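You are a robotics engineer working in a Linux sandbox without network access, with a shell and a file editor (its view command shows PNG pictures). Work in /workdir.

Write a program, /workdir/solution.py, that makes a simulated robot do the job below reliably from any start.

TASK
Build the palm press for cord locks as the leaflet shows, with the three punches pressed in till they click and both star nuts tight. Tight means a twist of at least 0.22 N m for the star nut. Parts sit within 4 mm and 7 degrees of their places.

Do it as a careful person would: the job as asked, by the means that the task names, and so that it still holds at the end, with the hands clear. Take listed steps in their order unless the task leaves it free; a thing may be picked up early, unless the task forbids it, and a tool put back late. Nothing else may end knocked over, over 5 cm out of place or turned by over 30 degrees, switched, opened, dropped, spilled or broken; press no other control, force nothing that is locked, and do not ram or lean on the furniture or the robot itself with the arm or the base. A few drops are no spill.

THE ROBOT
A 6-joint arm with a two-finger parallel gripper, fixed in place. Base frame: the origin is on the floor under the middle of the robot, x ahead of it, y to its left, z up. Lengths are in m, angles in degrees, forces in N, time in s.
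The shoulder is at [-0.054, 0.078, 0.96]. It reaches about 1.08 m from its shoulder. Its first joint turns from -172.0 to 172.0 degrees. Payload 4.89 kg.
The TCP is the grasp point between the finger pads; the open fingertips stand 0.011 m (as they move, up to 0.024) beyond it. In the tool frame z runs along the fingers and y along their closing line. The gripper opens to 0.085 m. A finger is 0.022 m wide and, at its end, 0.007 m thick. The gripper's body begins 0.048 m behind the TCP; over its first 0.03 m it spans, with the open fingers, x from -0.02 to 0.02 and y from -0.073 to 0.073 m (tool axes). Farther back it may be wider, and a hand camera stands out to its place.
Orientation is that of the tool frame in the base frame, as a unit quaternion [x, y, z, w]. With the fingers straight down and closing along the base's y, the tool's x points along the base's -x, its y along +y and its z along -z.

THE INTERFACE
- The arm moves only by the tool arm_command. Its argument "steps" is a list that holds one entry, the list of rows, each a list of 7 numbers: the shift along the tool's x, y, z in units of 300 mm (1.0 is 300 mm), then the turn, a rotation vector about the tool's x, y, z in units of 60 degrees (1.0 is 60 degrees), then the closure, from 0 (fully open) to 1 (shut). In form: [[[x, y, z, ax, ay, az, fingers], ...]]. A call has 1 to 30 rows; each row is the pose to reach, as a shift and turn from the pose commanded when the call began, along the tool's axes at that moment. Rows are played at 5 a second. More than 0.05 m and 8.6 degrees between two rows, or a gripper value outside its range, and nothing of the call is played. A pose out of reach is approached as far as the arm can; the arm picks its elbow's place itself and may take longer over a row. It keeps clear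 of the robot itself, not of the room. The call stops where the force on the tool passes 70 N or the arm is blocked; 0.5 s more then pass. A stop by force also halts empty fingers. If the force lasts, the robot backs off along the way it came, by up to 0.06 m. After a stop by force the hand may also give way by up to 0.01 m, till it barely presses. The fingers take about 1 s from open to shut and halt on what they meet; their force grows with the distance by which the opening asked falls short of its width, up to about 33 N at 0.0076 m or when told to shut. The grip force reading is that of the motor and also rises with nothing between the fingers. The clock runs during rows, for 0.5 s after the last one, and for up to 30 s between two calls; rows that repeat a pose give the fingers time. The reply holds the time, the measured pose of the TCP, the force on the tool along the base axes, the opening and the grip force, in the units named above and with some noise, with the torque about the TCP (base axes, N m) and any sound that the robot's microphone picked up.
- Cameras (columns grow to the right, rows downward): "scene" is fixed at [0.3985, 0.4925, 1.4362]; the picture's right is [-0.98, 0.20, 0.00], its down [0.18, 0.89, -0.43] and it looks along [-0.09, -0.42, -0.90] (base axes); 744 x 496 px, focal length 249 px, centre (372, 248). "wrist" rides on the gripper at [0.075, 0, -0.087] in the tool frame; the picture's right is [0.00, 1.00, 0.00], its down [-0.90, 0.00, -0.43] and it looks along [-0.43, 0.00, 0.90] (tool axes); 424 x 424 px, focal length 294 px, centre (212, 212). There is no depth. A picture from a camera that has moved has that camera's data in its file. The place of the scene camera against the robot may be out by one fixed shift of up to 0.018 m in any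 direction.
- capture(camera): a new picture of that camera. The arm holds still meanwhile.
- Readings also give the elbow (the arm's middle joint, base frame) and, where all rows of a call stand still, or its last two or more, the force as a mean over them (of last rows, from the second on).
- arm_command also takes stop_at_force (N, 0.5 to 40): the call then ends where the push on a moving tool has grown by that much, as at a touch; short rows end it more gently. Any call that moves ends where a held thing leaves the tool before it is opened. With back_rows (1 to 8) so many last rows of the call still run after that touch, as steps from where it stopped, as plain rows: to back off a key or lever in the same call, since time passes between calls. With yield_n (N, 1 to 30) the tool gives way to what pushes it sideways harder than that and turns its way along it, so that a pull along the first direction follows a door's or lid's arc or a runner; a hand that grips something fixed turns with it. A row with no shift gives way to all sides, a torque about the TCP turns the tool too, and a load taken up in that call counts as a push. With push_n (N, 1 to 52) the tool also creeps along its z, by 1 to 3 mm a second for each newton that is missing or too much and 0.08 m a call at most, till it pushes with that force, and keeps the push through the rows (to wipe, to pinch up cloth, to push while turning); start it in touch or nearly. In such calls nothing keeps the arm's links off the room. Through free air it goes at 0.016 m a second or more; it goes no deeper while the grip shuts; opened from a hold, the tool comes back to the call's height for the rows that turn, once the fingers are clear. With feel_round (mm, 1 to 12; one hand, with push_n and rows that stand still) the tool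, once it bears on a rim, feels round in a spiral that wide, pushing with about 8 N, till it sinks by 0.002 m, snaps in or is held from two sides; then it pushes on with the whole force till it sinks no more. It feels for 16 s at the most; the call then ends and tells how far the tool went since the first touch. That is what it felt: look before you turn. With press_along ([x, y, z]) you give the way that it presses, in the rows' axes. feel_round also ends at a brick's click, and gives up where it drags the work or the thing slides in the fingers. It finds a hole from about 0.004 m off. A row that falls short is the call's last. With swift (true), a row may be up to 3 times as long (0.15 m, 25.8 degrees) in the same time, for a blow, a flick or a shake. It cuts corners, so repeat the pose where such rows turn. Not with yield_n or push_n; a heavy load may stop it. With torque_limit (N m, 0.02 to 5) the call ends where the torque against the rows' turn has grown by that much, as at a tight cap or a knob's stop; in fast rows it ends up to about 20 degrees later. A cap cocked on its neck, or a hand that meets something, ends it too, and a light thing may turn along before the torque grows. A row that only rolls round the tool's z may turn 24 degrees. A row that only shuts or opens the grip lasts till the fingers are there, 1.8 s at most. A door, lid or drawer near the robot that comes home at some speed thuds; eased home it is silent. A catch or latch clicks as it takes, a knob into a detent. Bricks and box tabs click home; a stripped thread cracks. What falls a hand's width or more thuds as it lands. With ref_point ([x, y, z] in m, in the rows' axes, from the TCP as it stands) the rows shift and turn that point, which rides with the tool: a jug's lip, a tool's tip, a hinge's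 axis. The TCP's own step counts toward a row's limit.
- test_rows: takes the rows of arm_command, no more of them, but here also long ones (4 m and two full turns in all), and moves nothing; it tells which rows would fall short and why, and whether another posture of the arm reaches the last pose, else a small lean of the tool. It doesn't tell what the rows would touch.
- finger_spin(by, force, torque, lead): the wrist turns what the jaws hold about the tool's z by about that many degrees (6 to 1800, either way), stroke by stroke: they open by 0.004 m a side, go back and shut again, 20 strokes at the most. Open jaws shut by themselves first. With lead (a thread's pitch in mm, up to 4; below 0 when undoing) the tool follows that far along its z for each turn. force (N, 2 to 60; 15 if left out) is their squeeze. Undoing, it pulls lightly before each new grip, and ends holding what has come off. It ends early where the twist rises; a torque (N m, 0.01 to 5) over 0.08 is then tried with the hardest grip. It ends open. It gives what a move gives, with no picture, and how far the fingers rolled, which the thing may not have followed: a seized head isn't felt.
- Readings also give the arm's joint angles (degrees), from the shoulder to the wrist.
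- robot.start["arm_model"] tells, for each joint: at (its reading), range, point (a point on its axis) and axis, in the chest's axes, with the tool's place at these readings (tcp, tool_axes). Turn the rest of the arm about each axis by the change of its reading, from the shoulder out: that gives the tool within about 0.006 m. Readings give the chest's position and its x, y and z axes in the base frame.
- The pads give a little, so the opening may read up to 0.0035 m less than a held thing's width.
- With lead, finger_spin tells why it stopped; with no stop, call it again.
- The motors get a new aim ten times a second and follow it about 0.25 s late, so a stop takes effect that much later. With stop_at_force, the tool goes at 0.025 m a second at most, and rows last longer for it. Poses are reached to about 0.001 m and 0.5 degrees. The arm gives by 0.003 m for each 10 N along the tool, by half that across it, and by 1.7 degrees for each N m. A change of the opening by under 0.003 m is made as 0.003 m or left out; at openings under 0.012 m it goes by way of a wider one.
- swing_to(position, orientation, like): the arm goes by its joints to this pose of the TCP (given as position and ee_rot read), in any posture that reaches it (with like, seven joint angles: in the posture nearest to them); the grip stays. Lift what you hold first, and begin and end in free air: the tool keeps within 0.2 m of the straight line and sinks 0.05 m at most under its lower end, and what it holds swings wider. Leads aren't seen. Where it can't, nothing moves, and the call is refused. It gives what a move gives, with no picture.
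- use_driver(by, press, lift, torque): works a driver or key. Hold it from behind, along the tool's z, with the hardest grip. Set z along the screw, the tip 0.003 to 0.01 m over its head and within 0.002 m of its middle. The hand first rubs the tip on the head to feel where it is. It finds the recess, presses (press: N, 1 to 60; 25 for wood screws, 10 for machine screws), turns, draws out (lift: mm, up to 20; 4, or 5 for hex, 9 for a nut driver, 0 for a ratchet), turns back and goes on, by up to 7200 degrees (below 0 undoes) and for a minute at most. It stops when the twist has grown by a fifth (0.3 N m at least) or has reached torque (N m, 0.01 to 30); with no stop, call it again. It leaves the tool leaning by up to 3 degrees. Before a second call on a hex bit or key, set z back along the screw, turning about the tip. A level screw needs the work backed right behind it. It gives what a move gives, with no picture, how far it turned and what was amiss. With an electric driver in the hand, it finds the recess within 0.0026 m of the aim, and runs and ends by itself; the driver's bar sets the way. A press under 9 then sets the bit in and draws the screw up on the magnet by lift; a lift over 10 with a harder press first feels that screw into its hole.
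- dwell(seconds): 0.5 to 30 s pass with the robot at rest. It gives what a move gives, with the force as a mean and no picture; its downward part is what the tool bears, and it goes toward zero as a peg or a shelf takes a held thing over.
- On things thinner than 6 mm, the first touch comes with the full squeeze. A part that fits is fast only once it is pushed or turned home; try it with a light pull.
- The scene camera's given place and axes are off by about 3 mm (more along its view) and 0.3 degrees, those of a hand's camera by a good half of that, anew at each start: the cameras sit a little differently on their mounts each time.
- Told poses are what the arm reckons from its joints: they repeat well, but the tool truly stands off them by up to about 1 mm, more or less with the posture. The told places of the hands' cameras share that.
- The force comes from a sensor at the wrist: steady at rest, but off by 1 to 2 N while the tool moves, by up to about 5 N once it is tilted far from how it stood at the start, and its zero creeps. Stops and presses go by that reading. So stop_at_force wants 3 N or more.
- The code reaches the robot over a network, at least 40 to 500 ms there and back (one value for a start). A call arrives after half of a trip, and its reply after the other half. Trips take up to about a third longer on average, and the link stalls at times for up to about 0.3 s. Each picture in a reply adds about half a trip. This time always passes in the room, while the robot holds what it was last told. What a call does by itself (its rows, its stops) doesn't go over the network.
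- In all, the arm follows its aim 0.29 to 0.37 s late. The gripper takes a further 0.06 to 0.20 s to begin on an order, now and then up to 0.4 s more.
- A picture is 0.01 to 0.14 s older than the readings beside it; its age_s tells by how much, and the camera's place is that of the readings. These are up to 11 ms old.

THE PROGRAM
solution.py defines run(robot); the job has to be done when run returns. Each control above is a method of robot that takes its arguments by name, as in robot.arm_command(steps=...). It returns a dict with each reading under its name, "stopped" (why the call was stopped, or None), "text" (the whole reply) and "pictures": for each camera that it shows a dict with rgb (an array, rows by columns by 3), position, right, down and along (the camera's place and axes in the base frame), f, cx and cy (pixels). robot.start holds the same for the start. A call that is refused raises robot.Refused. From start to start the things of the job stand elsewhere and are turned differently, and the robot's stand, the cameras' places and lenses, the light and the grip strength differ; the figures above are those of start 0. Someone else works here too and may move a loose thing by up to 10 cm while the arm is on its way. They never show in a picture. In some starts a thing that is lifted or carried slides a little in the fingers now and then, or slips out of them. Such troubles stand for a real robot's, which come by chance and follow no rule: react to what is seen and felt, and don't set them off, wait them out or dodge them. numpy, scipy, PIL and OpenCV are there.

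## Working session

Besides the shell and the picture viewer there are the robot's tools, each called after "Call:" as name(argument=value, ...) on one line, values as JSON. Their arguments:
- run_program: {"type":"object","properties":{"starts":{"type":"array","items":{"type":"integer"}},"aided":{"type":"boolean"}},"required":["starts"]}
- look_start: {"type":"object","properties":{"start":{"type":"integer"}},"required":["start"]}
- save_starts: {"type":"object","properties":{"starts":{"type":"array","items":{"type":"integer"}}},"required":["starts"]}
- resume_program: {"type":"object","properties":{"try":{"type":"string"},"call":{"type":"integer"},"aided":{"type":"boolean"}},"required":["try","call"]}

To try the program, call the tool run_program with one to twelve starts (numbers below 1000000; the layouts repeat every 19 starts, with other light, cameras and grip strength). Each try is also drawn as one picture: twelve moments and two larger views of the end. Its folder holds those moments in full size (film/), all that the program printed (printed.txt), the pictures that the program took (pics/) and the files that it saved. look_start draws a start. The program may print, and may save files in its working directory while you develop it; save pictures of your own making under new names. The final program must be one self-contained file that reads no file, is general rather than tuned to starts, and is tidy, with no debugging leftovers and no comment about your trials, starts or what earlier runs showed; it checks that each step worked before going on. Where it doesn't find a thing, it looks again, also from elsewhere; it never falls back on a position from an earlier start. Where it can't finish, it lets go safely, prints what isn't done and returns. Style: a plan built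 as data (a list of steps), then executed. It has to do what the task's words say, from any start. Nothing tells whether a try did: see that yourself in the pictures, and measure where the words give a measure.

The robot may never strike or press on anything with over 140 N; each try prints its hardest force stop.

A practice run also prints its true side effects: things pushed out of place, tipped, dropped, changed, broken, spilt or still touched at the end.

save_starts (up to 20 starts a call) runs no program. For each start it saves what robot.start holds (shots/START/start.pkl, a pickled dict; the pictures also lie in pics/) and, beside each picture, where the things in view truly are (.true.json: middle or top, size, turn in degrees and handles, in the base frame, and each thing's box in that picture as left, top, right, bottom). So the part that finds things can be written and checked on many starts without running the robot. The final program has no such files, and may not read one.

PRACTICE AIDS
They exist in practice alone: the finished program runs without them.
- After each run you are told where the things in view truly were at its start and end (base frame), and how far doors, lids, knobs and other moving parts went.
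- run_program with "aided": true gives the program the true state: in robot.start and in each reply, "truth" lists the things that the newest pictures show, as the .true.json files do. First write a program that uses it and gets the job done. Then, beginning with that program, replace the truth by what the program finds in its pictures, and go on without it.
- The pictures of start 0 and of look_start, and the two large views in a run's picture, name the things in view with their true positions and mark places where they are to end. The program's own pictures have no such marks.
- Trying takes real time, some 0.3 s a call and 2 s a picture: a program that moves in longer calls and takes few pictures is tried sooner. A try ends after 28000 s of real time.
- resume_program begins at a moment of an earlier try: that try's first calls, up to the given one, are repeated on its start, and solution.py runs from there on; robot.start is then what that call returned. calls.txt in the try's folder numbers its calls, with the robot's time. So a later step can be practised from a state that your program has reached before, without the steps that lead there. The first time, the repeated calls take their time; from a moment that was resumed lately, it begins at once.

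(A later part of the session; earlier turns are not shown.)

Call:
run_program(starts=[95,97,98,99,100,101,102,104,105,107,109,110], aided=true)

```text
start 95: the program ran to its end; ended at 2003 s after 797 calls; force stops 0; side effects: none; picture: runs/021_start95/film.png
truly, at the start (base frame, m): red ram bar middle [0.58, 0.3, 0.755], turned -90.0 degrees; blue bridge middle [0.82, 0.417, 0.754], turned -71.0 degrees; nest cup middle [0.66, 0.607, 0.76], turned 12.0 degrees; nest cup middle [0.583, 0.647, 0.76], turned 75.0 degrees; nest cup middle [0.888, 0.286, 0.751], turned 10.0 degrees; stop collar middle [0.674, 0.54, 0.754], turned 89.0 degrees; die spring middle [0.799, 0.642, 0.767], turned -166.0 degrees; guide bush middle [0.499, 0.01, 0.75], turned -74.0 degrees; stop collar middle [0.692, 0.467, 0.754], turned -159.0 degrees; die spring middle [0.564, 0.498, 0.767], turned -40.0 degrees; guide bush middle [0.715, -0.002, 0.759], turned -164.0 degrees; push rod middle [0.648, 0.008, 0.792], turned -10.0 degrees; punch middle [0.804, 0.042, 0.758], turned -8.0 degrees; punch middle [0.839, 0.273, 0.749], turned -6.0 degrees; punch middle [0.845, 0.089, 0.749], turned 131.0 degrees; star nut middle [0.567, 0.442, 0.757], turned -135.0 degrees
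truly, at the end (base frame, m): red ram bar middle [0.681, 0.299, 0.82], turned -90.0 degrees; blue bridge middle [0.821, 0.417, 0.754], turned -71.0 degrees; stop collar middle [0.68, 0.222, 0.772], turned 116.0 degrees; die spring middle [0.681, 0.222, 0.796], turned 176.0 degrees; guide bush middle [0.68, 0.222, 0.825], turned -76.0 degrees; push rod middle [0.648, 0.008, 0.792], turned -10.0 degrees; punch middle [0.804, 0.04, 0.758], turned -47.0 degrees; punch middle [0.839, 0.273, 0.749], turned -6.0 degrees; punch middle [0.845, 0.089, 0.749], turned 131.0 degrees; star nut middle [0.567, 0.442, 0.757], turned -135.0 degrees; blue tape gun middle [0.764, 0.804, 0.769], turned 10.0 degrees; brown carton back top flap middle [0.764, 1.035, 0.751], turned to 0.0 degrees (shut 90.0, open 0.0); brown carton back wall middle [0.68, 1.035, 0.751], turned to 178.0 degrees (shut 90.0, open 0.0)
truly, parts that move: brown carton back top flap turns from 90 (shut) to 0 (open) degrees: 0 at the start, 0 to 0 on the way, 0 at the end; brown carton back wall turns from 90 (shut) to 0 (open) degrees: 178 at the start, 178 to 178 on the way, 178 at the end
Stopped: no bush could be brought to its place. Not done: put a guide bush into the ram; put a punch into the ram; press that punch till it clicks; put a punch into the ram; press that punch till it clicks; put a punch into the ram; press that punch till it clicks; lay the bridge onto the posts; screw a star nut tight; screw a star nut tight; put the push rod through the bridge

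start 97: the program ran to its end; ended at 2342 s after 809 calls; force stops 0; side effects: none; picture: runs/021_start97/film.png
truly, at the start (base frame, m): red ram bar middle [0.5, 0.357, 0.755], turned 89.0 degrees; blue bridge middle [0.767, 0.328, 0.755], turned 65.0 degrees; nest cup middle [0.588, 0.44, 0.76], turned 5.0 degrees; nest cup middle [0.607, 0.644, 0.76], turned 125.0 degrees; nest cup middle [0.712, 0.538, 0.76], turned -136.0 degrees; stop collar middle [0.563, 0.549, 0.754], turned 61.0 degrees; die spring middle [0.715, 0.625, 0.767], turned -1.0 degrees; guide bush middle [0.552, 0.075, 0.759], turned 121.0 degrees; stop collar middle [0.763, 0.629, 0.754], turned -123.0 degrees; die spring middle [0.608, 0.598, 0.767], turned -91.0 degrees; guide bush middle [0.446, 0.043, 0.75], turned 106.0 degrees; push rod middle [0.629, 0.13, 0.792], turned 147.0 degrees; punch middle [0.741, 0.149, 0.758], turned 26.0 degrees; punch middle [0.803, 0.191, 0.749], turned 147.0 degrees; punch middle [0.747, 0.1, 0.758], turned -130.0 degrees; star nut middle [0.525, 0.182, 0.757], turned 75.0 degrees
truly, at the end (base frame, m): red ram bar middle [0.63, 0.3, 0.82], turned 90.0 degrees; blue bridge middle [0.768, 0.328, 0.755], turned 65.0 degrees; nest cup middle [0.63, 0.341, 0.77], turned -133.0 degrees; nest cup middle [0.63, 0.301, 0.77], turned -164.0 degrees; nest cup middle [0.631, 0.259, 0.77], turned 13.0 degrees; stop collar middle [0.63, 0.222, 0.772], turned 31.0 degrees; die spring middle [0.631, 0.376, 0.796], turned 176.0 degrees; guide bush middle [0.63, 0.222, 0.825], turned -151.0 degrees; stop collar middle [0.63, 0.378, 0.772], turned 136.0 degrees; die spring middle [0.63, 0.224, 0.796], turned 48.0 degrees; guide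 bush middle [0.63, 0.378, 0.825], turned -87.0 degrees; push rod middle [0.629, 0.13, 0.792], turned 147.0 degrees; punch middle [0.63, 0.26, 0.82], turned -27.0 degrees; punch middle [0.63, 0.3, 0.82], turned -50.0 degrees; star nut middle [0.525, 0.182, 0.757], turned 75.0 degrees; star nut middle [0.626, -0.04, 0.757], turned 171.0 degrees
Stopped: no punch could be brought to its place. Not done: put a punch into the ram; press that punch till it clicks; lay the bridge onto the posts; screw a star nut tight; screw a star nut tight; put the push rod through the bridge

start 98: the program ran to its end; ended at 1395 s after 480 calls; force stops 0; side effects: none; picture: runs/021_start98/film.png
truly, at the start (base frame, m): red ram bar middle [0.63, 0.2, 0.755], turned -90.0 degrees; blue bridge middle [0.83, 0.2, 0.755], turned -90.0 degrees; nest cup middle [0.605, 0.391, 0.76], turned -157.0 degrees; nest cup middle [0.762, 0.474, 0.76], turned -73.0 degrees; nest cup middle [0.826, 0.438, 0.76], turned -156.0 degrees; stop collar middle [0.685, 0.519, 0.754], turned 83.0 degrees; die spring middle [0.616, 0.33, 0.767], turned 58.0 degrees; guide bush middle [0.75, -0.013, 0.759], turned 40.0 degrees; stop collar middle [0.845, 0.521, 0.754], turned 153.0 degrees; die spring middle [0.602, 0.521, 0.767], turned 34.0 degrees; guide bush middle [0.767, -0.141, 0.759], turned -164.0 degrees; push rod middle [0.661, -0.13, 0.792], turned 177.0 degrees; punch middle [0.879, 0.246, 0.749], turned 42.0 degrees; punch middle [0.916, -0.001, 0.749], turned 93.0 degrees; punch middle [0.91, -0.02, 0.749], turned -161.0 degrees; star nut middle [0.584, 0.026, 0.752], turned -44.0 degrees
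truly, at the end (base frame, m): red ram bar middle [0.731, 0.201, 0.82], turned -91.0 degrees; blue bridge middle [0.831, 0.2, 0.755], turned -90.0 degrees; nest cup middle [0.73, 0.201, 0.77], turned -38.0 degrees; nest cup middle [0.728, 0.161, 0.77], turned 45.0 degrees; nest cup middle [0.73, 0.24, 0.77], turned 102.0 degrees; guide bush middle [0.728, 0.123, 0.825], turned 134.0 degrees; stop collar middle [0.728, 0.123, 0.772], turned 180.0 degrees; die spring middle [0.728, 0.123, 0.796], turned -77.0 degrees; guide bush middle [0.731, 0.279, 0.825], turned -76.0 degrees; push rod middle [0.662, -0.13, 0.792], turned 177.0 degrees; punch middle [0.73, 0.201, 0.82], turned -117.0 degrees; punch middle [0.916, -0.001, 0.749], turned 93.0 degrees; punch middle [0.91, -0.02, 0.749], turned -161.0 degrees; star nut middle [0.584, 0.026, 0.752], turned -44.0 degrees; star nut middle [0.585, -0.073, 0.75], turned -115.0 degrees; press base middle [0.729, 0.201, 0.82], turned -91.0 degrees
Stopped: a punch does not click. Not done: press that punch till it clicks; put a punch into the ram; press that punch till it clicks; put a punch into the ram; press that punch till it clicks; lay the bridge onto the posts; screw a star nut tight; screw a star nut tight; put the push rod through the bridge

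start 99: the program ran to its end; ended at 1938 s after 550 calls; force stops 0; side effects: none; picture: runs/021_start99/film.png
truly, at the start (base frame, m): red ram bar middle [0.53, 0.25, 0.755], turned -90.0 degrees; blue bridge middle [0.77, 0.277, 0.753], turned 87.0 degrees; nest cup middle [0.576, 0.395, 0.76], turned -104.0 degrees; nest cup middle [0.677, 0.611, 0.756], turned 116.0 degrees; nest cup middle [0.837, 0.201, 0.751], turned -108.0 degrees; stop collar middle [0.56, 0.606, 0.752], turned 74.0 degrees; die spring middle [0.635, 0.476, 0.767], turned 136.0 degrees; guide bush middle [0.54, -0.083, 0.759], turned 10.0 degrees; stop collar middle [0.621, 0.532, 0.754], turned -56.0 degrees; die spring middle [0.475, 0.433, 0.752], turned 87.0 degrees; guide bush middle [0.567, 0.028, 0.759], turned 2.0 degrees; push rod middle [0.614, -0.09, 0.792], turned 100.0 degrees; punch middle [0.74, 0.146, 0.758], turned -157.0 degrees; punch middle [0.704, 0.259, 0.758], turned 19.0 degrees; punch middle [0.795, 0.072, 0.749], turned -57.0 degrees; star nut middle [0.578, 0.085, 0.757], turned -74.0 degrees
truly, at the end (base frame, m): red ram bar middle [0.631, 0.25, 0.82], turned -90.0 degrees; blue bridge middle [0.63, 0.249, 0.873], turned -90.0 degrees; nest cup middle [0.63, 0.25, 0.77], turned 135.0 degrees; nest cup middle [0.631, 0.21, 0.77], turned -62.0 degrees; nest cup middle [0.63, 0.29, 0.77], turned -49.0 degrees; stop collar middle [0.631, 0.172, 0.772], turned 49.0 degrees; die spring middle [0.631, 0.172, 0.796], turned 12.0 degrees; guide bush middle [0.631, 0.172, 0.825], turned 106.0 degrees; stop collar middle [0.63, 0.328, 0.772], turned 16.0 degrees; die spring middle [0.631, 0.33, 0.796], turned 7.0 degrees; guide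 bush middle [0.63, 0.328, 0.825], turned 101.0 degrees; push rod middle [0.63, 0.249, 0.879], turned -172.0 degrees; punch middle [0.631, 0.21, 0.82], turned -4.0 degrees; punch middle [0.631, 0.29, 0.82], turned -154.0 degrees; punch middle [0.631, 0.25, 0.82], turned 6.0 degrees; star nut middle [0.63, 0.172, 0.887], turned 19.0 degrees
The press is built.

start 100: the program ran to its end; ended at 2535 s after 821 calls; force stops 0; side effects: none; picture: runs/021_start100/film.png
truly, at the start (base frame, m): red ram bar middle [0.58, 0.25, 0.755], turned -90.0 degrees; blue bridge middle [0.846, 0.344, 0.753], turned 139.0 degrees; nest cup middle [0.772, 0.58, 0.76], turned 36.0 degrees; nest cup middle [0.627, 0.612, 0.755], turned -67.0 degrees; nest cup middle [0.805, 0.516, 0.76], turned 45.0 degrees; stop collar middle [0.667, 0.418, 0.754], turned 180.0 degrees; die spring middle [0.584, 0.387, 0.767], turned -75.0 degrees; guide bush middle [0.584, 0.081, 0.759], turned -148.0 degrees; stop collar middle [0.706, 0.577, 0.754], turned -132.0 degrees; die spring middle [0.73, 0.423, 0.767], turned 63.0 degrees; guide bush middle [0.686, 0.094, 0.759], turned 175.0 degrees; push rod middle [0.75, -0.07, 0.792], turned -90.0 degrees; punch middle [0.882, 0.158, 0.749], turned 18.0 degrees; punch middle [0.764, 0.169, 0.758], turned 7.0 degrees; punch middle [0.853, 0.036, 0.749], turned 120.0 degrees; star nut middle [0.644, -0.111, 0.752], turned -113.0 degrees
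truly, at the end (base frame, m): red ram bar middle [0.681, 0.25, 0.82], turned -90.0 degrees; blue bridge middle [0.681, 0.25, 0.873], turned 90.0 degrees; nest cup middle [0.68, 0.291, 0.77], turned -134.0 degrees; nest cup middle [0.68, 0.21, 0.77], turned 89.0 degrees; nest cup middle [0.681, 0.251, 0.77], turned 165.0 degrees; stop collar middle [0.68, 0.172, 0.772], turned -125.0 degrees; die spring middle [0.679, 0.171, 0.796], turned -176.0 degrees; guide bush middle [0.681, 0.329, 0.825], turned 43.0 degrees; stop collar middle [0.681, 0.329, 0.772], turned 47.0 degrees; die spring middle [0.681, 0.33, 0.796], turned 105.0 degrees; guide bush middle [0.681, 0.172, 0.825], turned -129.0 degrees; push rod middle [0.682, 0.25, 0.879], turned 123.0 degrees; punch middle [0.681, 0.21, 0.82], turned 180.0 degrees; punch middle [0.681, 0.25, 0.82], turned 146.0 degrees; punch middle [0.681, 0.29, 0.82], turned 4.0 degrees; star nut middle [0.68, 0.328, 0.887], turned 138.0 degrees
The press is built.

start 101: the program ran to its end; ended at 1863 s after 537 calls; force stops 0; side effects: none; picture: runs/021_start101/film.png
truly, at the start (base frame, m): red ram bar middle [0.539, 0.336, 0.754], turned 106.0 degrees; blue bridge middle [0.863, 0.198, 0.746], turned 93.0 degrees; nest cup middle [0.595, 0.596, 0.76], turned 98.0 degrees; nest cup middle [0.651, 0.482, 0.76], turned -4.0 degrees; nest cup middle [0.84, 0.505, 0.751], turned -159.0 degrees; stop collar middle [0.547, 0.562, 0.754], turned 58.0 degrees; die spring middle [0.715, 0.62, 0.767], turned 123.0 degrees; guide bush middle [0.583, -0.012, 0.759], turned 26.0 degrees; die spring middle [0.649, 0.554, 0.767], turned -55.0 degrees; guide bush middle [0.546, 0.042, 0.759], turned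 -106.0 degrees; push rod middle [0.604, 0.046, 0.792], turned 69.0 degrees; punch middle [0.839, 0.399, 0.749], turned -68.0 degrees; punch middle [0.835, 0.014, 0.749], turned -177.0 degrees; punch middle [0.804, -0.012, 0.758], turned -4.0 degrees; star nut middle [0.691, 0.059, 0.757], turned 52.0 degrees; star nut middle [0.662, -0.013, 0.757], turned 83.0 degrees
truly, at the end (base frame, m): red ram bar middle [0.68, 0.3, 0.82], turned 90.0 degrees; blue bridge middle [0.68, 0.301, 0.873], turned -90.0 degrees; nest cup middle [0.68, 0.341, 0.77], turned -20.0 degrees; nest cup middle [0.68, 0.261, 0.77], turned 115.0 degrees; nest cup middle [0.68, 0.301, 0.77], turned -26.0 degrees; stop collar middle [0.68, 0.222, 0.772], turned 19.0 degrees; die spring middle [0.68, 0.38, 0.796], turned -15.0 degrees; guide bush middle [0.68, 0.378, 0.825], turned 58.0 degrees; stop collar middle [0.681, 0.379, 0.772], turned 129.0 degrees; die spring middle [0.68, 0.223, 0.796], turned -160.0 degrees; guide bush middle [0.681, 0.222, 0.825], turned -10.0 degrees; push rod middle [0.681, 0.301, 0.879], turned 154.0 degrees; punch middle [0.68, 0.3, 0.82], turned -168.0 degrees; punch middle [0.681, 0.26, 0.82], turned 130.0 degrees; punch middle [0.68, 0.34, 0.82], turned -131.0 degrees; star nut middle [0.681, 0.378, 0.887], turned 135.0 degrees
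The press is built.

start 102: the program ran to its end; ended at 2114 s after 691 calls; force stops 0; side effects: none; picture: runs/021_start102/film.png
truly, at the start (base frame, m): red ram bar middle [0.601, 0.193, 0.755], turned 69.0 degrees; blue bridge middle [0.921, 0.227, 0.751], turned 139.0 degrees; nest cup middle [0.695, 0.418, 0.76], turned 93.0 degrees; nest cup middle [0.712, 0.5, 0.76], turned 144.0 degrees; nest cup middle [0.82, 0.438, 0.76], turned 161.0 degrees; stop collar middle [0.623, 0.357, 0.754], turned -46.0 degrees; die spring middle [0.639, 0.547, 0.767], turned 92.0 degrees; guide bush middle [0.678, -0.188, 0.75], turned -48.0 degrees; stop collar middle [0.616, 0.45, 0.754], turned -147.0 degrees; die spring middle [0.761, 0.378, 0.767], turned -170.0 degrees; guide bush middle [0.718, 0.042, 0.759], turned 89.0 degrees; push rod middle [0.686, -0.087, 0.792], turned -155.0 degrees; punch middle [0.841, -0.02, 0.758], turned -55.0 degrees; punch middle [0.905, 0.083, 0.749], turned 96.0 degrees; punch middle [0.903, 0.13, 0.749], turned 107.0 degrees; star nut middle [0.584, 0.042, 0.752], turned -164.0 degrees
truly, at the end (base frame, m): red ram bar middle [0.731, 0.198, 0.82], turned 90.0 degrees; blue bridge middle [0.73, 0.2, 0.873], turned 90.0 degrees; nest cup middle [0.729, 0.2, 0.77], turned -145.0 degrees; nest cup middle [0.73, 0.239, 0.77], turned 91.0 degrees; nest cup middle [0.73, 0.159, 0.77], turned -73.0 degrees; stop collar middle [0.729, 0.277, 0.772], turned -106.0 degrees; die spring middle [0.729, 0.276, 0.796], turned -111.0 degrees; guide bush middle [0.73, 0.277, 0.825], turned 4.0 degrees; stop collar middle [0.73, 0.121, 0.772], turned -113.0 degrees; die spring middle [0.731, 0.12, 0.796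], turned 68.0 degrees; guide bush middle [0.73, 0.121, 0.825], turned 136.0 degrees; push rod middle [0.729, 0.199, 0.879], turned -72.0 degrees; punch middle [0.73, 0.238, 0.82], turned 56.0 degrees; punch middle [0.731, 0.158, 0.82], turned 48.0 degrees; punch middle [0.731, 0.198, 0.82], turned 164.0 degrees; star nut middle [0.73, 0.277, 0.887], turned -102.0 degrees
The press is built.

start 104: the program ran to its end; ended at 2687 s after 826 calls; force stops 0; side effects: pr rod was dropped, not set down; pr bridge was dropped, not set down; picture: runs/021_start104/film.png
truly, at the start (base frame, m): red ram bar middle [0.485, 0.338, 0.752], turned 88.0 degrees; blue bridge middle [0.748, 0.271, 0.755], turned 76.0 degrees; nest cup middle [0.469, 0.494, 0.754], turned 90.0 degrees; nest cup middle [0.594, 0.462, 0.76], turned 102.0 degrees; nest cup middle [0.81, 0.419, 0.751], turned -165.0 degrees; stop collar middle [0.601, 0.536, 0.754], turned -95.0 degrees; die spring middle [0.595, 0.382, 0.767], turned 38.0 degrees; guide bush middle [0.649, 0.073, 0.759], turned -117.0 degrees; stop collar middle [0.491, 0.59, 0.753], turned 126.0 degrees; die spring middle [0.65, 0.421, 0.767], turned -111.0 degrees; guide bush middle [0.61, -0.124, 0.753], turned -177.0 degrees; push rod middle [0.489, -0.048, 0.783], turned 11.0 degrees; punch middle [0.769, 0.134, 0.754], turned 9.0 degrees; punch middle [0.722, 0.135, 0.758], turned -174.0 degrees; punch middle [0.758, 0.003, 0.757], turned -24.0 degrees; star nut middle [0.5, 0.034, 0.757], turned 107.0 degrees
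truly, at the end (base frame, m): red ram bar middle [0.63, 0.25, 0.82], turned 90.0 degrees; blue bridge middle [0.63, 0.25, 0.873], turned 90.0 degrees; nest cup middle [0.631, 0.211, 0.77], turned -164.0 degrees; nest cup middle [0.631, 0.29, 0.77], turned -15.0 degrees; nest cup middle [0.63, 0.25, 0.77], turned -45.0 degrees; stop collar middle [0.631, 0.172, 0.772], turned -73.0 degrees; die spring middle [0.629, 0.172, 0.796], turned -106.0 degrees; guide bush middle [0.63, 0.328, 0.825], turned 118.0 degrees; stop collar middle [0.631, 0.328, 0.772], turned 42.0 degrees; die spring middle [0.632, 0.328, 0.796], turned -144.0 degrees; guide bush middle [0.631, 0.172, 0.825], turned -75.0 degrees; push rod middle [0.63, 0.249, 0.879], turned -160.0 degrees; punch middle [0.63, 0.21, 0.82], turned 112.0 degrees; punch middle [0.63, 0.29, 0.82], turned -62.0 degrees; punch middle [0.63, 0.25, 0.82], turned 5.0 degrees; star nut middle [0.63, 0.172, 0.887], turned 141.0 degrees
The press is built.

start 105: the program ran to its end; ended at 673 s after 282 calls; force stops 0; side effects: none; picture: runs/021_start105/film.png
truly, at the start (base frame, m): red ram bar middle [0.525, 0.17, 0.755], turned 103.0 degrees; blue bridge middle [0.73, 0.25, 0.755], turned -90.0 degrees; nest cup middle [0.496, 0.414, 0.76], turned -111.0 degrees; nest cup middle [0.754, 0.629, 0.754], turned 176.0 degrees; nest cup middle [0.83, 0.404, 0.751], turned -134.0 degrees; stop collar middle [0.511, 0.464, 0.754], turned 25.0 degrees; die spring middle [0.528, 0.596, 0.767], turned 41.0 degrees; guide bush middle [0.482, -0.006, 0.752], turned -13.0 degrees; stop collar middle [0.666, 0.397, 0.754], turned 8.0 degrees; die spring middle [0.678, 0.509, 0.767], turned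 89.0 degrees; guide bush middle [0.613, -0.037, 0.759], turned -106.0 degrees; push rod middle [0.7, -0.07, 0.792], turned -90.0 degrees; punch middle [0.839, 0.056, 0.749], turned 33.0 degrees; punch middle [0.737, 0.014, 0.758], turned 107.0 degrees; punch middle [0.82, 0.242, 0.749], turned -93.0 degrees; star nut middle [0.64, -0.098, 0.757], turned -72.0 degrees
truly, at the end (base frame, m): red ram bar middle [0.525, 0.17, 0.755], turned 103.0 degrees; blue bridge middle [0.73, 0.25, 0.755], turned -90.0 degrees; nest cup middle [0.63, 0.251, 0.77], turned 11.0 degrees; nest cup middle [0.83, 0.707, 0.754], turned -149.0 degrees; nest cup middle [0.63, 0.21, 0.77], turned 5.0 degrees; stop collar middle [0.511, 0.464, 0.754], turned 25.0 degrees; die spring middle [0.528, 0.596, 0.767], turned 41.0 degrees; guide bush middle [0.482, -0.006, 0.752], turned -12.0 degrees; stop collar middle [0.666, 0.397, 0.754], turned 8.0 degrees; die spring middle [0.678, 0.509, 0.767], turned 89.0 degrees; guide bush middle [0.613, -0.037, 0.759], turned -106.0 degrees; push rod middle [0.7, -0.07, 0.792], turned -90.0 degrees; punch middle [0.839, 0.056, 0.749], turned 33.0 degrees; punch middle [0.737, 0.014, 0.758], turned 107.0 degrees; punch middle [0.82, 0.242, 0.749], turned -93.0 degrees; star nut middle [0.64, -0.098, 0.757], turned -72.0 degrees
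Stopped: no cup could be brought to its place. Not done: put a nest cup into its pocket; put a stop collar onto its post; put a stop collar onto its post; put a die spring onto its post; put a die spring onto its post; lay the ram onto the springs; put a guide bush into the ram; put a guide bush into the ram; put a punch into the ram; press that punch till it clicks; put a punch into the ram; press that punch till it clicks; put a punch into the ram; press that punch till it clicks; lay the bridge onto the posts; screw a star nut tight; screw a star nut tight; put the push rod through the bridge

start 107: the program ran to its end; ended at 2330 s after 933 calls; force stops 0; side effects: none; picture: runs/021_start107/film.png
truly, at the start (base frame, m): red ram bar middle [0.58, 0.25, 0.755], turned -90.0 degrees; blue bridge middle [0.78, 0.25, 0.755], turned -90.0 degrees; nest cup middle [0.58, 0.574, 0.76], turned 178.0 degrees; nest cup middle [0.548, 0.381, 0.76], turned 5.0 degrees; nest cup middle [0.865, 0.401, 0.751], turned 53.0 degrees; stop collar middle [0.702, 0.535, 0.754], turned -153.0 degrees; die spring middle [0.702, 0.453, 0.767], turned -10.0 degrees; guide bush middle [0.498, 0.023, 0.75], turned 15.0 degrees; stop collar middle [0.662, 0.588, 0.754], turned 123.0 degrees; die spring middle [0.638, 0.488, 0.767], turned 80.0 degrees; guide bush middle [0.649, -0.019, 0.759], turned -40.0 degrees; push rod middle [0.645, -0.143, 0.754], turned -16.0 degrees; punch middle [0.858, 0.271, 0.749], turned 122.0 degrees; punch middle [0.82, 0.019, 0.754], turned -10.0 degrees; punch middle [0.849, 0.132, 0.749], turned 76.0 degrees; star nut middle [0.598, 0.118, 0.757], turned -11.0 degrees
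truly, at the end (base frame, m): red ram bar middle [0.652, 0.254, 0.82], turned -106.0 degrees; blue bridge middle [0.631, 0.257, 0.862], turned -90.0 degrees; nest cup middle [0.64, 0.216, 0.77], turned -76.0 degrees; nest cup middle [0.651, 0.255, 0.77], turned 93.0 degrees; nest cup middle [0.662, 0.294, 0.77], turned 168.0 degrees; stop collar middle [0.63, 0.18, 0.772], turned -148.0 degrees; die spring middle [0.672, 0.33, 0.796], turned 135.0 degrees; guide bush middle [0.63, 0.179, 0.825], turned -61.0 degrees; stop collar middle [0.672, 0.33, 0.772], turned 84.0 degrees; die spring middle [0.628, 0.18, 0.796], turned -154.0 degrees; guide bush middle [0.673, 0.329, 0.825], turned 61.0 degrees; push rod middle [0.645, -0.143, 0.754], turned -16.0 degrees; punch middle [0.663, 0.292, 0.82], turned 153.0 degrees; star nut middle [0.598, 0.118, 0.757], turned -11.0 degrees; star nut middle [0.56, -0.053, 0.757], turned -3.0 degrees; brown carton back bottom flap middle [0.596, 0.985, 0.751], turned to 0.0 degrees (shut 90.0, open 0.0)
truly, parts that move: brown carton back bottom flap turns from 90 (shut) to 0 (open) degrees: 0 at the start, 0 to 0 on the way, 0 at the end
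Stopped: no bridge could be brought to its place. Not done: lay the bridge onto the posts; screw a star nut tight; screw a star nut tight; put the push rod through the bridge

start 109: the program ran to its end; ended at 1676 s after 671 calls; force stops 0; side effects: pr spring0 on the floor; picture: runs/021_start109/film.png
truly, at the start (base frame, m): red ram bar middle [0.63, 0.3, 0.755], turned -90.0 degrees; blue bridge middle [0.864, 0.457, 0.755], turned -87.0 degrees; nest cup middle [0.762, 0.515, 0.76], turned 70.0 degrees; nest cup middle [0.753, 0.462, 0.76], turned -27.0 degrees; nest cup middle [0.877, 0.201, 0.755], turned -24.0 degrees; stop collar middle [0.694, 0.559, 0.754], turned -114.0 degrees; die spring middle [0.562, 0.605, 0.752], turned -88.0 degrees; guide bush middle [0.729, 0.11, 0.759], turned 81.0 degrees; stop collar middle [0.689, 0.611, 0.754], turned 114.0 degrees; die spring middle [0.741, 0.613, 0.767], turned 26.0 degrees; guide bush middle [0.571, -0.041, 0.753], turned 94.0 degrees; push rod middle [0.694, 0.006, 0.792], turned 107.0 degrees; punch middle [0.933, 0.342, 0.749], turned 75.0 degrees; punch middle [0.882, 0.13, 0.749], turned -139.0 degrees; punch middle [0.847, 0.034, 0.758], turned -60.0 degrees; star nut middle [0.624, 0.07, 0.757], turned -116.0 degrees
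truly, at the end (base frame, m): red ram bar middle [0.63, 0.3, 0.755], turned -90.0 degrees; blue bridge middle [0.864, 0.457, 0.755], turned -86.0 degrees; nest cup middle [0.73, 0.26, 0.77], turned -169.0 degrees; nest cup middle [0.729, 0.341, 0.77], turned -101.0 degrees; nest cup middle [0.729, 0.3, 0.77], turned 89.0 degrees; stop collar middle [0.73, 0.379, 0.772], turned 164.0 degrees; guide bush middle [0.729, 0.11, 0.759], turned 81.0 degrees; stop collar middle [0.73, 0.222, 0.772], turned 112.0 degrees; die spring middle [0.73, 0.222, 0.796], turned -47.0 degrees; guide bush middle [0.571, -0.041, 0.753], turned 94.0 degrees; push rod middle [0.694, 0.006, 0.792], turned 107.0 degrees; punch middle [0.933, 0.342, 0.749], turned 75.0 degrees; punch middle [0.882, 0.13, 0.749], turned -141.0 degrees; punch middle [0.846, 0.033, 0.758], turned -105.0 degrees; star nut middle [0.624, 0.07, 0.757], turned -116.0 degrees; star nut middle [0.756, 0.013, 0.757], turned -87.0 degrees
Stopped: no spring could be brought to its place. Not done: put a die spring onto its post; lay the ram onto the springs; put a guide bush into the ram; put a guide bush into the ram; put a punch into the ram; press that punch till it clicks; put a punch into the ram; press that punch till it clicks; put a punch into the ram; press that punch till it clicks; lay the bridge onto the posts; screw a star nut tight; screw a star nut tight; put the push rod through the bridge

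start 110: the program ran to its end; ended at 1647 s after 536 calls; force stops 0; side effects: none; picture: runs/021_start110/film.png
truly, at the start (base frame, m): red ram bar middle [0.448, 0.329, 0.755], turned 91.0 degrees; blue bridge middle [0.756, 0.146, 0.752], turned -14.0 degrees; nest cup middle [0.548, 0.532, 0.76], turned 145.0 degrees; nest cup middle [0.46, 0.462, 0.76], turned 51.0 degrees; nest cup middle [0.7, 0.447, 0.76], turned 65.0 degrees; stop collar middle [0.48, 0.522, 0.754], turned 154.0 degrees; die spring middle [0.6, 0.431, 0.767], turned -120.0 degrees; guide bush middle [0.42, 0.083, 0.753], turned -90.0 degrees; stop collar middle [0.544, 0.475, 0.754], turned -72.0 degrees; die spring middle [0.521, 0.583, 0.767], turned 141.0 degrees; guide bush middle [0.531, 0.014, 0.759], turned -102.0 degrees; push rod middle [0.604, -0.053, 0.792], turned 93.0 degrees; punch middle [0.685, 0.055, 0.758], turned -38.0 degrees; punch middle [0.755, -0.03, 0.749], turned 110.0 degrees; punch middle [0.694, -0.009, 0.758], turned 139.0 degrees; star nut middle [0.503, 0.395, 0.757], turned 160.0 degrees
truly, at the end (base frame, m): red ram bar middle [0.515, 0.217, 0.755], turned 90.0 degrees; blue bridge middle [0.757, 0.146, 0.752], turned -14.0 degrees; nest cup middle [0.579, 0.25, 0.77], turned -17.0 degrees; nest cup middle [0.58, 0.21, 0.77], turned 170.0 degrees; nest cup middle [0.58, 0.289, 0.77], turned -53.0 degrees; stop collar middle [0.58, 0.173, 0.772], turned 68.0 degrees; die spring middle [0.581, 0.171, 0.796], turned -89.0 degrees; guide bush middle [0.42, 0.083, 0.753], turned -90.0 degrees; stop collar middle [0.58, 0.328, 0.772], turned -144.0 degrees; die spring middle [0.58, 0.326, 0.796], turned -81.0 degrees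; guide bush middle [0.531, 0.014, 0.759], turned -102.0 degrees; push rod middle [0.604, -0.053, 0.792], turned 94.0 degrees; punch middle [0.685, 0.055, 0.758], turned -39.0 degrees; punch middle [0.755, -0.03, 0.749], turned 110.0 degrees; punch middle [0.694, -0.009, 0.758], turned 139.0 degrees; star nut middle [0.503, 0.395, 0.757], turned 160.0 degrees
Stopped: no ram could be brought to its place. Not done: lay the ram onto the springs; put a guide bush into the ram; put a guide bush into the ram; put a punch into the ram; press that punch till it clicks; put a punch into the ram; press that punch till it clicks; put a punch into the ram; press that punch till it clicks; lay the bridge onto the posts; screw a star nut tight; screw a star nut tight; put the push rod through the bridge
```

```bash
cd /workdir
last(){ f=runs/021_start$1/log.txt; n=$(grep -n STEP $f | tail -$3 | head -1 | cut -d: -f1); echo "== $1"; tail -n +$n $f | grep -v -E "locate|confirm.*ERR.*[0-9] *$" | sed -E 's/ +/ /g; s/stopped in row [0-9]+: //; s/; the commanded pose is now the measured one//' | cut -c1-135 | head -$2; }; last 98 30 2; last 105 22 1; last 110 22 1
```

```text
== 98
[387] STEP punch 0 cpu 162s wall 1585s pics 115
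[391] examine punch [879.9 245.9 749.9] t81 m0.60 moved 0.3 [389, 391]
[391] plan seat c8 lean 36 w20+5 2s
[396] pick True w20.8
[397] FORCED DROP punch [ 95.9 27.7 112.9]
[398] ['heard: thud']
[409] stock 170 16 missing {'rod': 1} []
[409] DROPPED
[413] examine punch [805.4 212.5 764.3] t108 m0.67 moved 0.6 [411, 413]
[413] plan park c18 lean 19 w20+10 5s
[418] pick True w20.8
[420] in hand [ 0.3 -0.1 0. ] [ 0. -0.1 -0.1] ['s0.65 p0.54'] w20.8 ERR[ 0.9 -0.4 1. ] t78/78
[427] examine punch [690.1 -18.3 758.6] t80 m0.62 moved 2.4 [425, 427]
[427] plan seat c3 lean 35 w20+10 0s
[432] pick True w20.4
[435] in hand [-0.2 0.3 -0. ] [0. 0. 0.1] ['s0.68 p0.77'] w20.4 ERR[ 0. -0.9 -0.5] t0/1
[452] lower True rise 12 calls 17 lean 45 end [-1.7 0.6 10.5] F [ 0.6 -1.3 2.4] hits [21.1, 21.1, 20.8, 20.9, 21.0, 21.1, 20.0, 21.3, 1
[458] home punch [729.4 199.8 820. ] t4 m0.67 off [-0.7 0.3 -0.2] 
[458] STEP 0 cpu 188s wall 1937s pics 131
[480] END cpu 188s wall 2195s pics 131
== 105
[124] STEP cup 40 cpu 69s wall 541s pics 40
[140] stock 600 16 missing {'cup': 1} []
[148] stock 170 16 missing {'cup': 1} []
[155] stock 170 16 missing {'cup': 1} []
[162] stock 170 16 missing {'cup': 1} []
[178] stock 600 16 missing {'cup': 1} []
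[184] stock 170 17 missing {} ['cup [439. 294.1 756.1] t62 m0.24']
[188] examine cup [442.7 306.3 770.7] t113 m0.02 moved 19.3 GONE [186, 188]
[194] stock 170 16 missing {'cup': 1} []
[210] stock 600 16 missing {'cup': 1} []
[217] stock 170 17 missing {} []
[221] examine cup [830.4 706.5 753. ] t92 m0.85 moved 1.0 [219, 221]
[221] plan None
[221] MAKE ROOM
[221] SHOVE cup [830.4 706.5 753. ] t92 m0.85 None
[225] examine cup [830.6 706.5 753.3] t92 m0.84 moved 0.4 [223, 225]
[225] plan None
[225] MAKE ROOM
[225] SHOVE cup [830.6 706.5 753.3] t92 m0.84 None
[229] examine cup [830.5 706.3 753.2] t92 m0.85 moved 0.3 [227, 229]
[229] plan None
[229] MAKE ROOM
== 110
[171] STEP ram 0 cpu 77s wall 743s pics 59
[175] examine ram [446.9 328.7 755.6] t0 m0.91 moved 0.4 [173, 175]
[175] plan seat c1 lean 0 w38+10 0s
[180] pick True w38.0
[181] FORCED DROP ram [-61.9 18.4 136.3]
[182] ['heard: thud']
[192] stock 170 17 missing {} ['bush [418.8 82.5 754.3] t152 m0.36']
[192] DROPPED
[196] examine ram [515.4 267.7 763.7] t29 m0.86 moved 0.4 [194, 196]
[196] plan seat c9 lean 29 w38+5 1s
[202] pick True w38.0
[203] FORCED DROP ram [-63.9 17.9 104.2]
[214] stock 170 17 missing {} ['bush [418.8 82.5 754.3] t152 m0.36']
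[214] DROPPED
[218] examine ram [515.8 267.4 764.1] t29 m0.87 moved 0.2 [216, 218]
[218] plan seat c7 lean 29 w38+5 1s
[220] confirm [ 0. -0. -0.] s0.05 p0.15 ERR[30.8 48.4 9.1] t29/0 GONE
[220] pick False w43.6
[226] stock 170 17 missing {} []
[230] examine ram [483.8 219.3 755.6] t2 m0.87 moved 0.1 [228, 230]
[230] plan seat c1 lean 2 w38+10 0s
[235] pick True w38.0
```

```bash
cd /workdir && ls && wc -l src/* && cat build.sh && ls dev runs | head -80
```

```text
__pycache__
build.sh
dev
pics
runs
shots
solution.py
src
start0
view
    34 src/00_head.py
   247 src/10_geometry.py
   115 src/20_camera.py
   166 src/30_fit.py
   123 src/40_arm.py
   150 src/50_scene.py
   140 src/55_find.py
   381 src/60_plan.py
   197 src/70_watch.py
   363 src/80_build.py
  1916 total
#!/bin/bash
# usage: build.sh [extra dev files...]  -> solution.py
cd /workdir; cat src/*.py "$@" > solution.py; python3 -m py_compile solution.py && wc -l solution.py
dev:
b2.py
b3.py
b4.py
bad1.pkl
bad2.pkl
bench.py
brief.sh
cal1.py
collect1.py
colour.pkl
colour.py
dbg.py
dbg2.py
door.py
door2.py
door3.py
drop.py
fit22.pkl
fit29.pkl
fit31.pkl
fit33.pkl
gmm.py
k0.py
lab19.pkl
lab20.pkl
lab21.pkl
lab22.pkl
lab23.pkl
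lab24.pkl
lab25.pkl
lab26.pkl
lab27.pkl
lab28.pkl
lab29.pkl
lab30.pkl
lab31.pkl
lab32.pkl
lab33.pkl
lab34.pkl
lab35.pkl
lab36.pkl
lab37.pkl
label.py
labmask.py
lay.py
lib.py
lib0.py
log.py
measure.py
o1.txt
o2.txt
only.py
recal.py
resid.py
resid2.py
rig.py
scene19.pkl
scene20.pkl
scene21.pkl
scene22.pkl
scene23.pkl
scene24.pkl
scene25.pkl
scene26.pkl
scene27.pkl
scene28.pkl
scene29.pkl
scene30.pkl
scene31.pkl
scene32.pkl
scene33.pkl
scene34.pkl
scene35.pkl
scene36.pkl
scene37.pkl
see.py
t1.py
t2.py
t3.py
```

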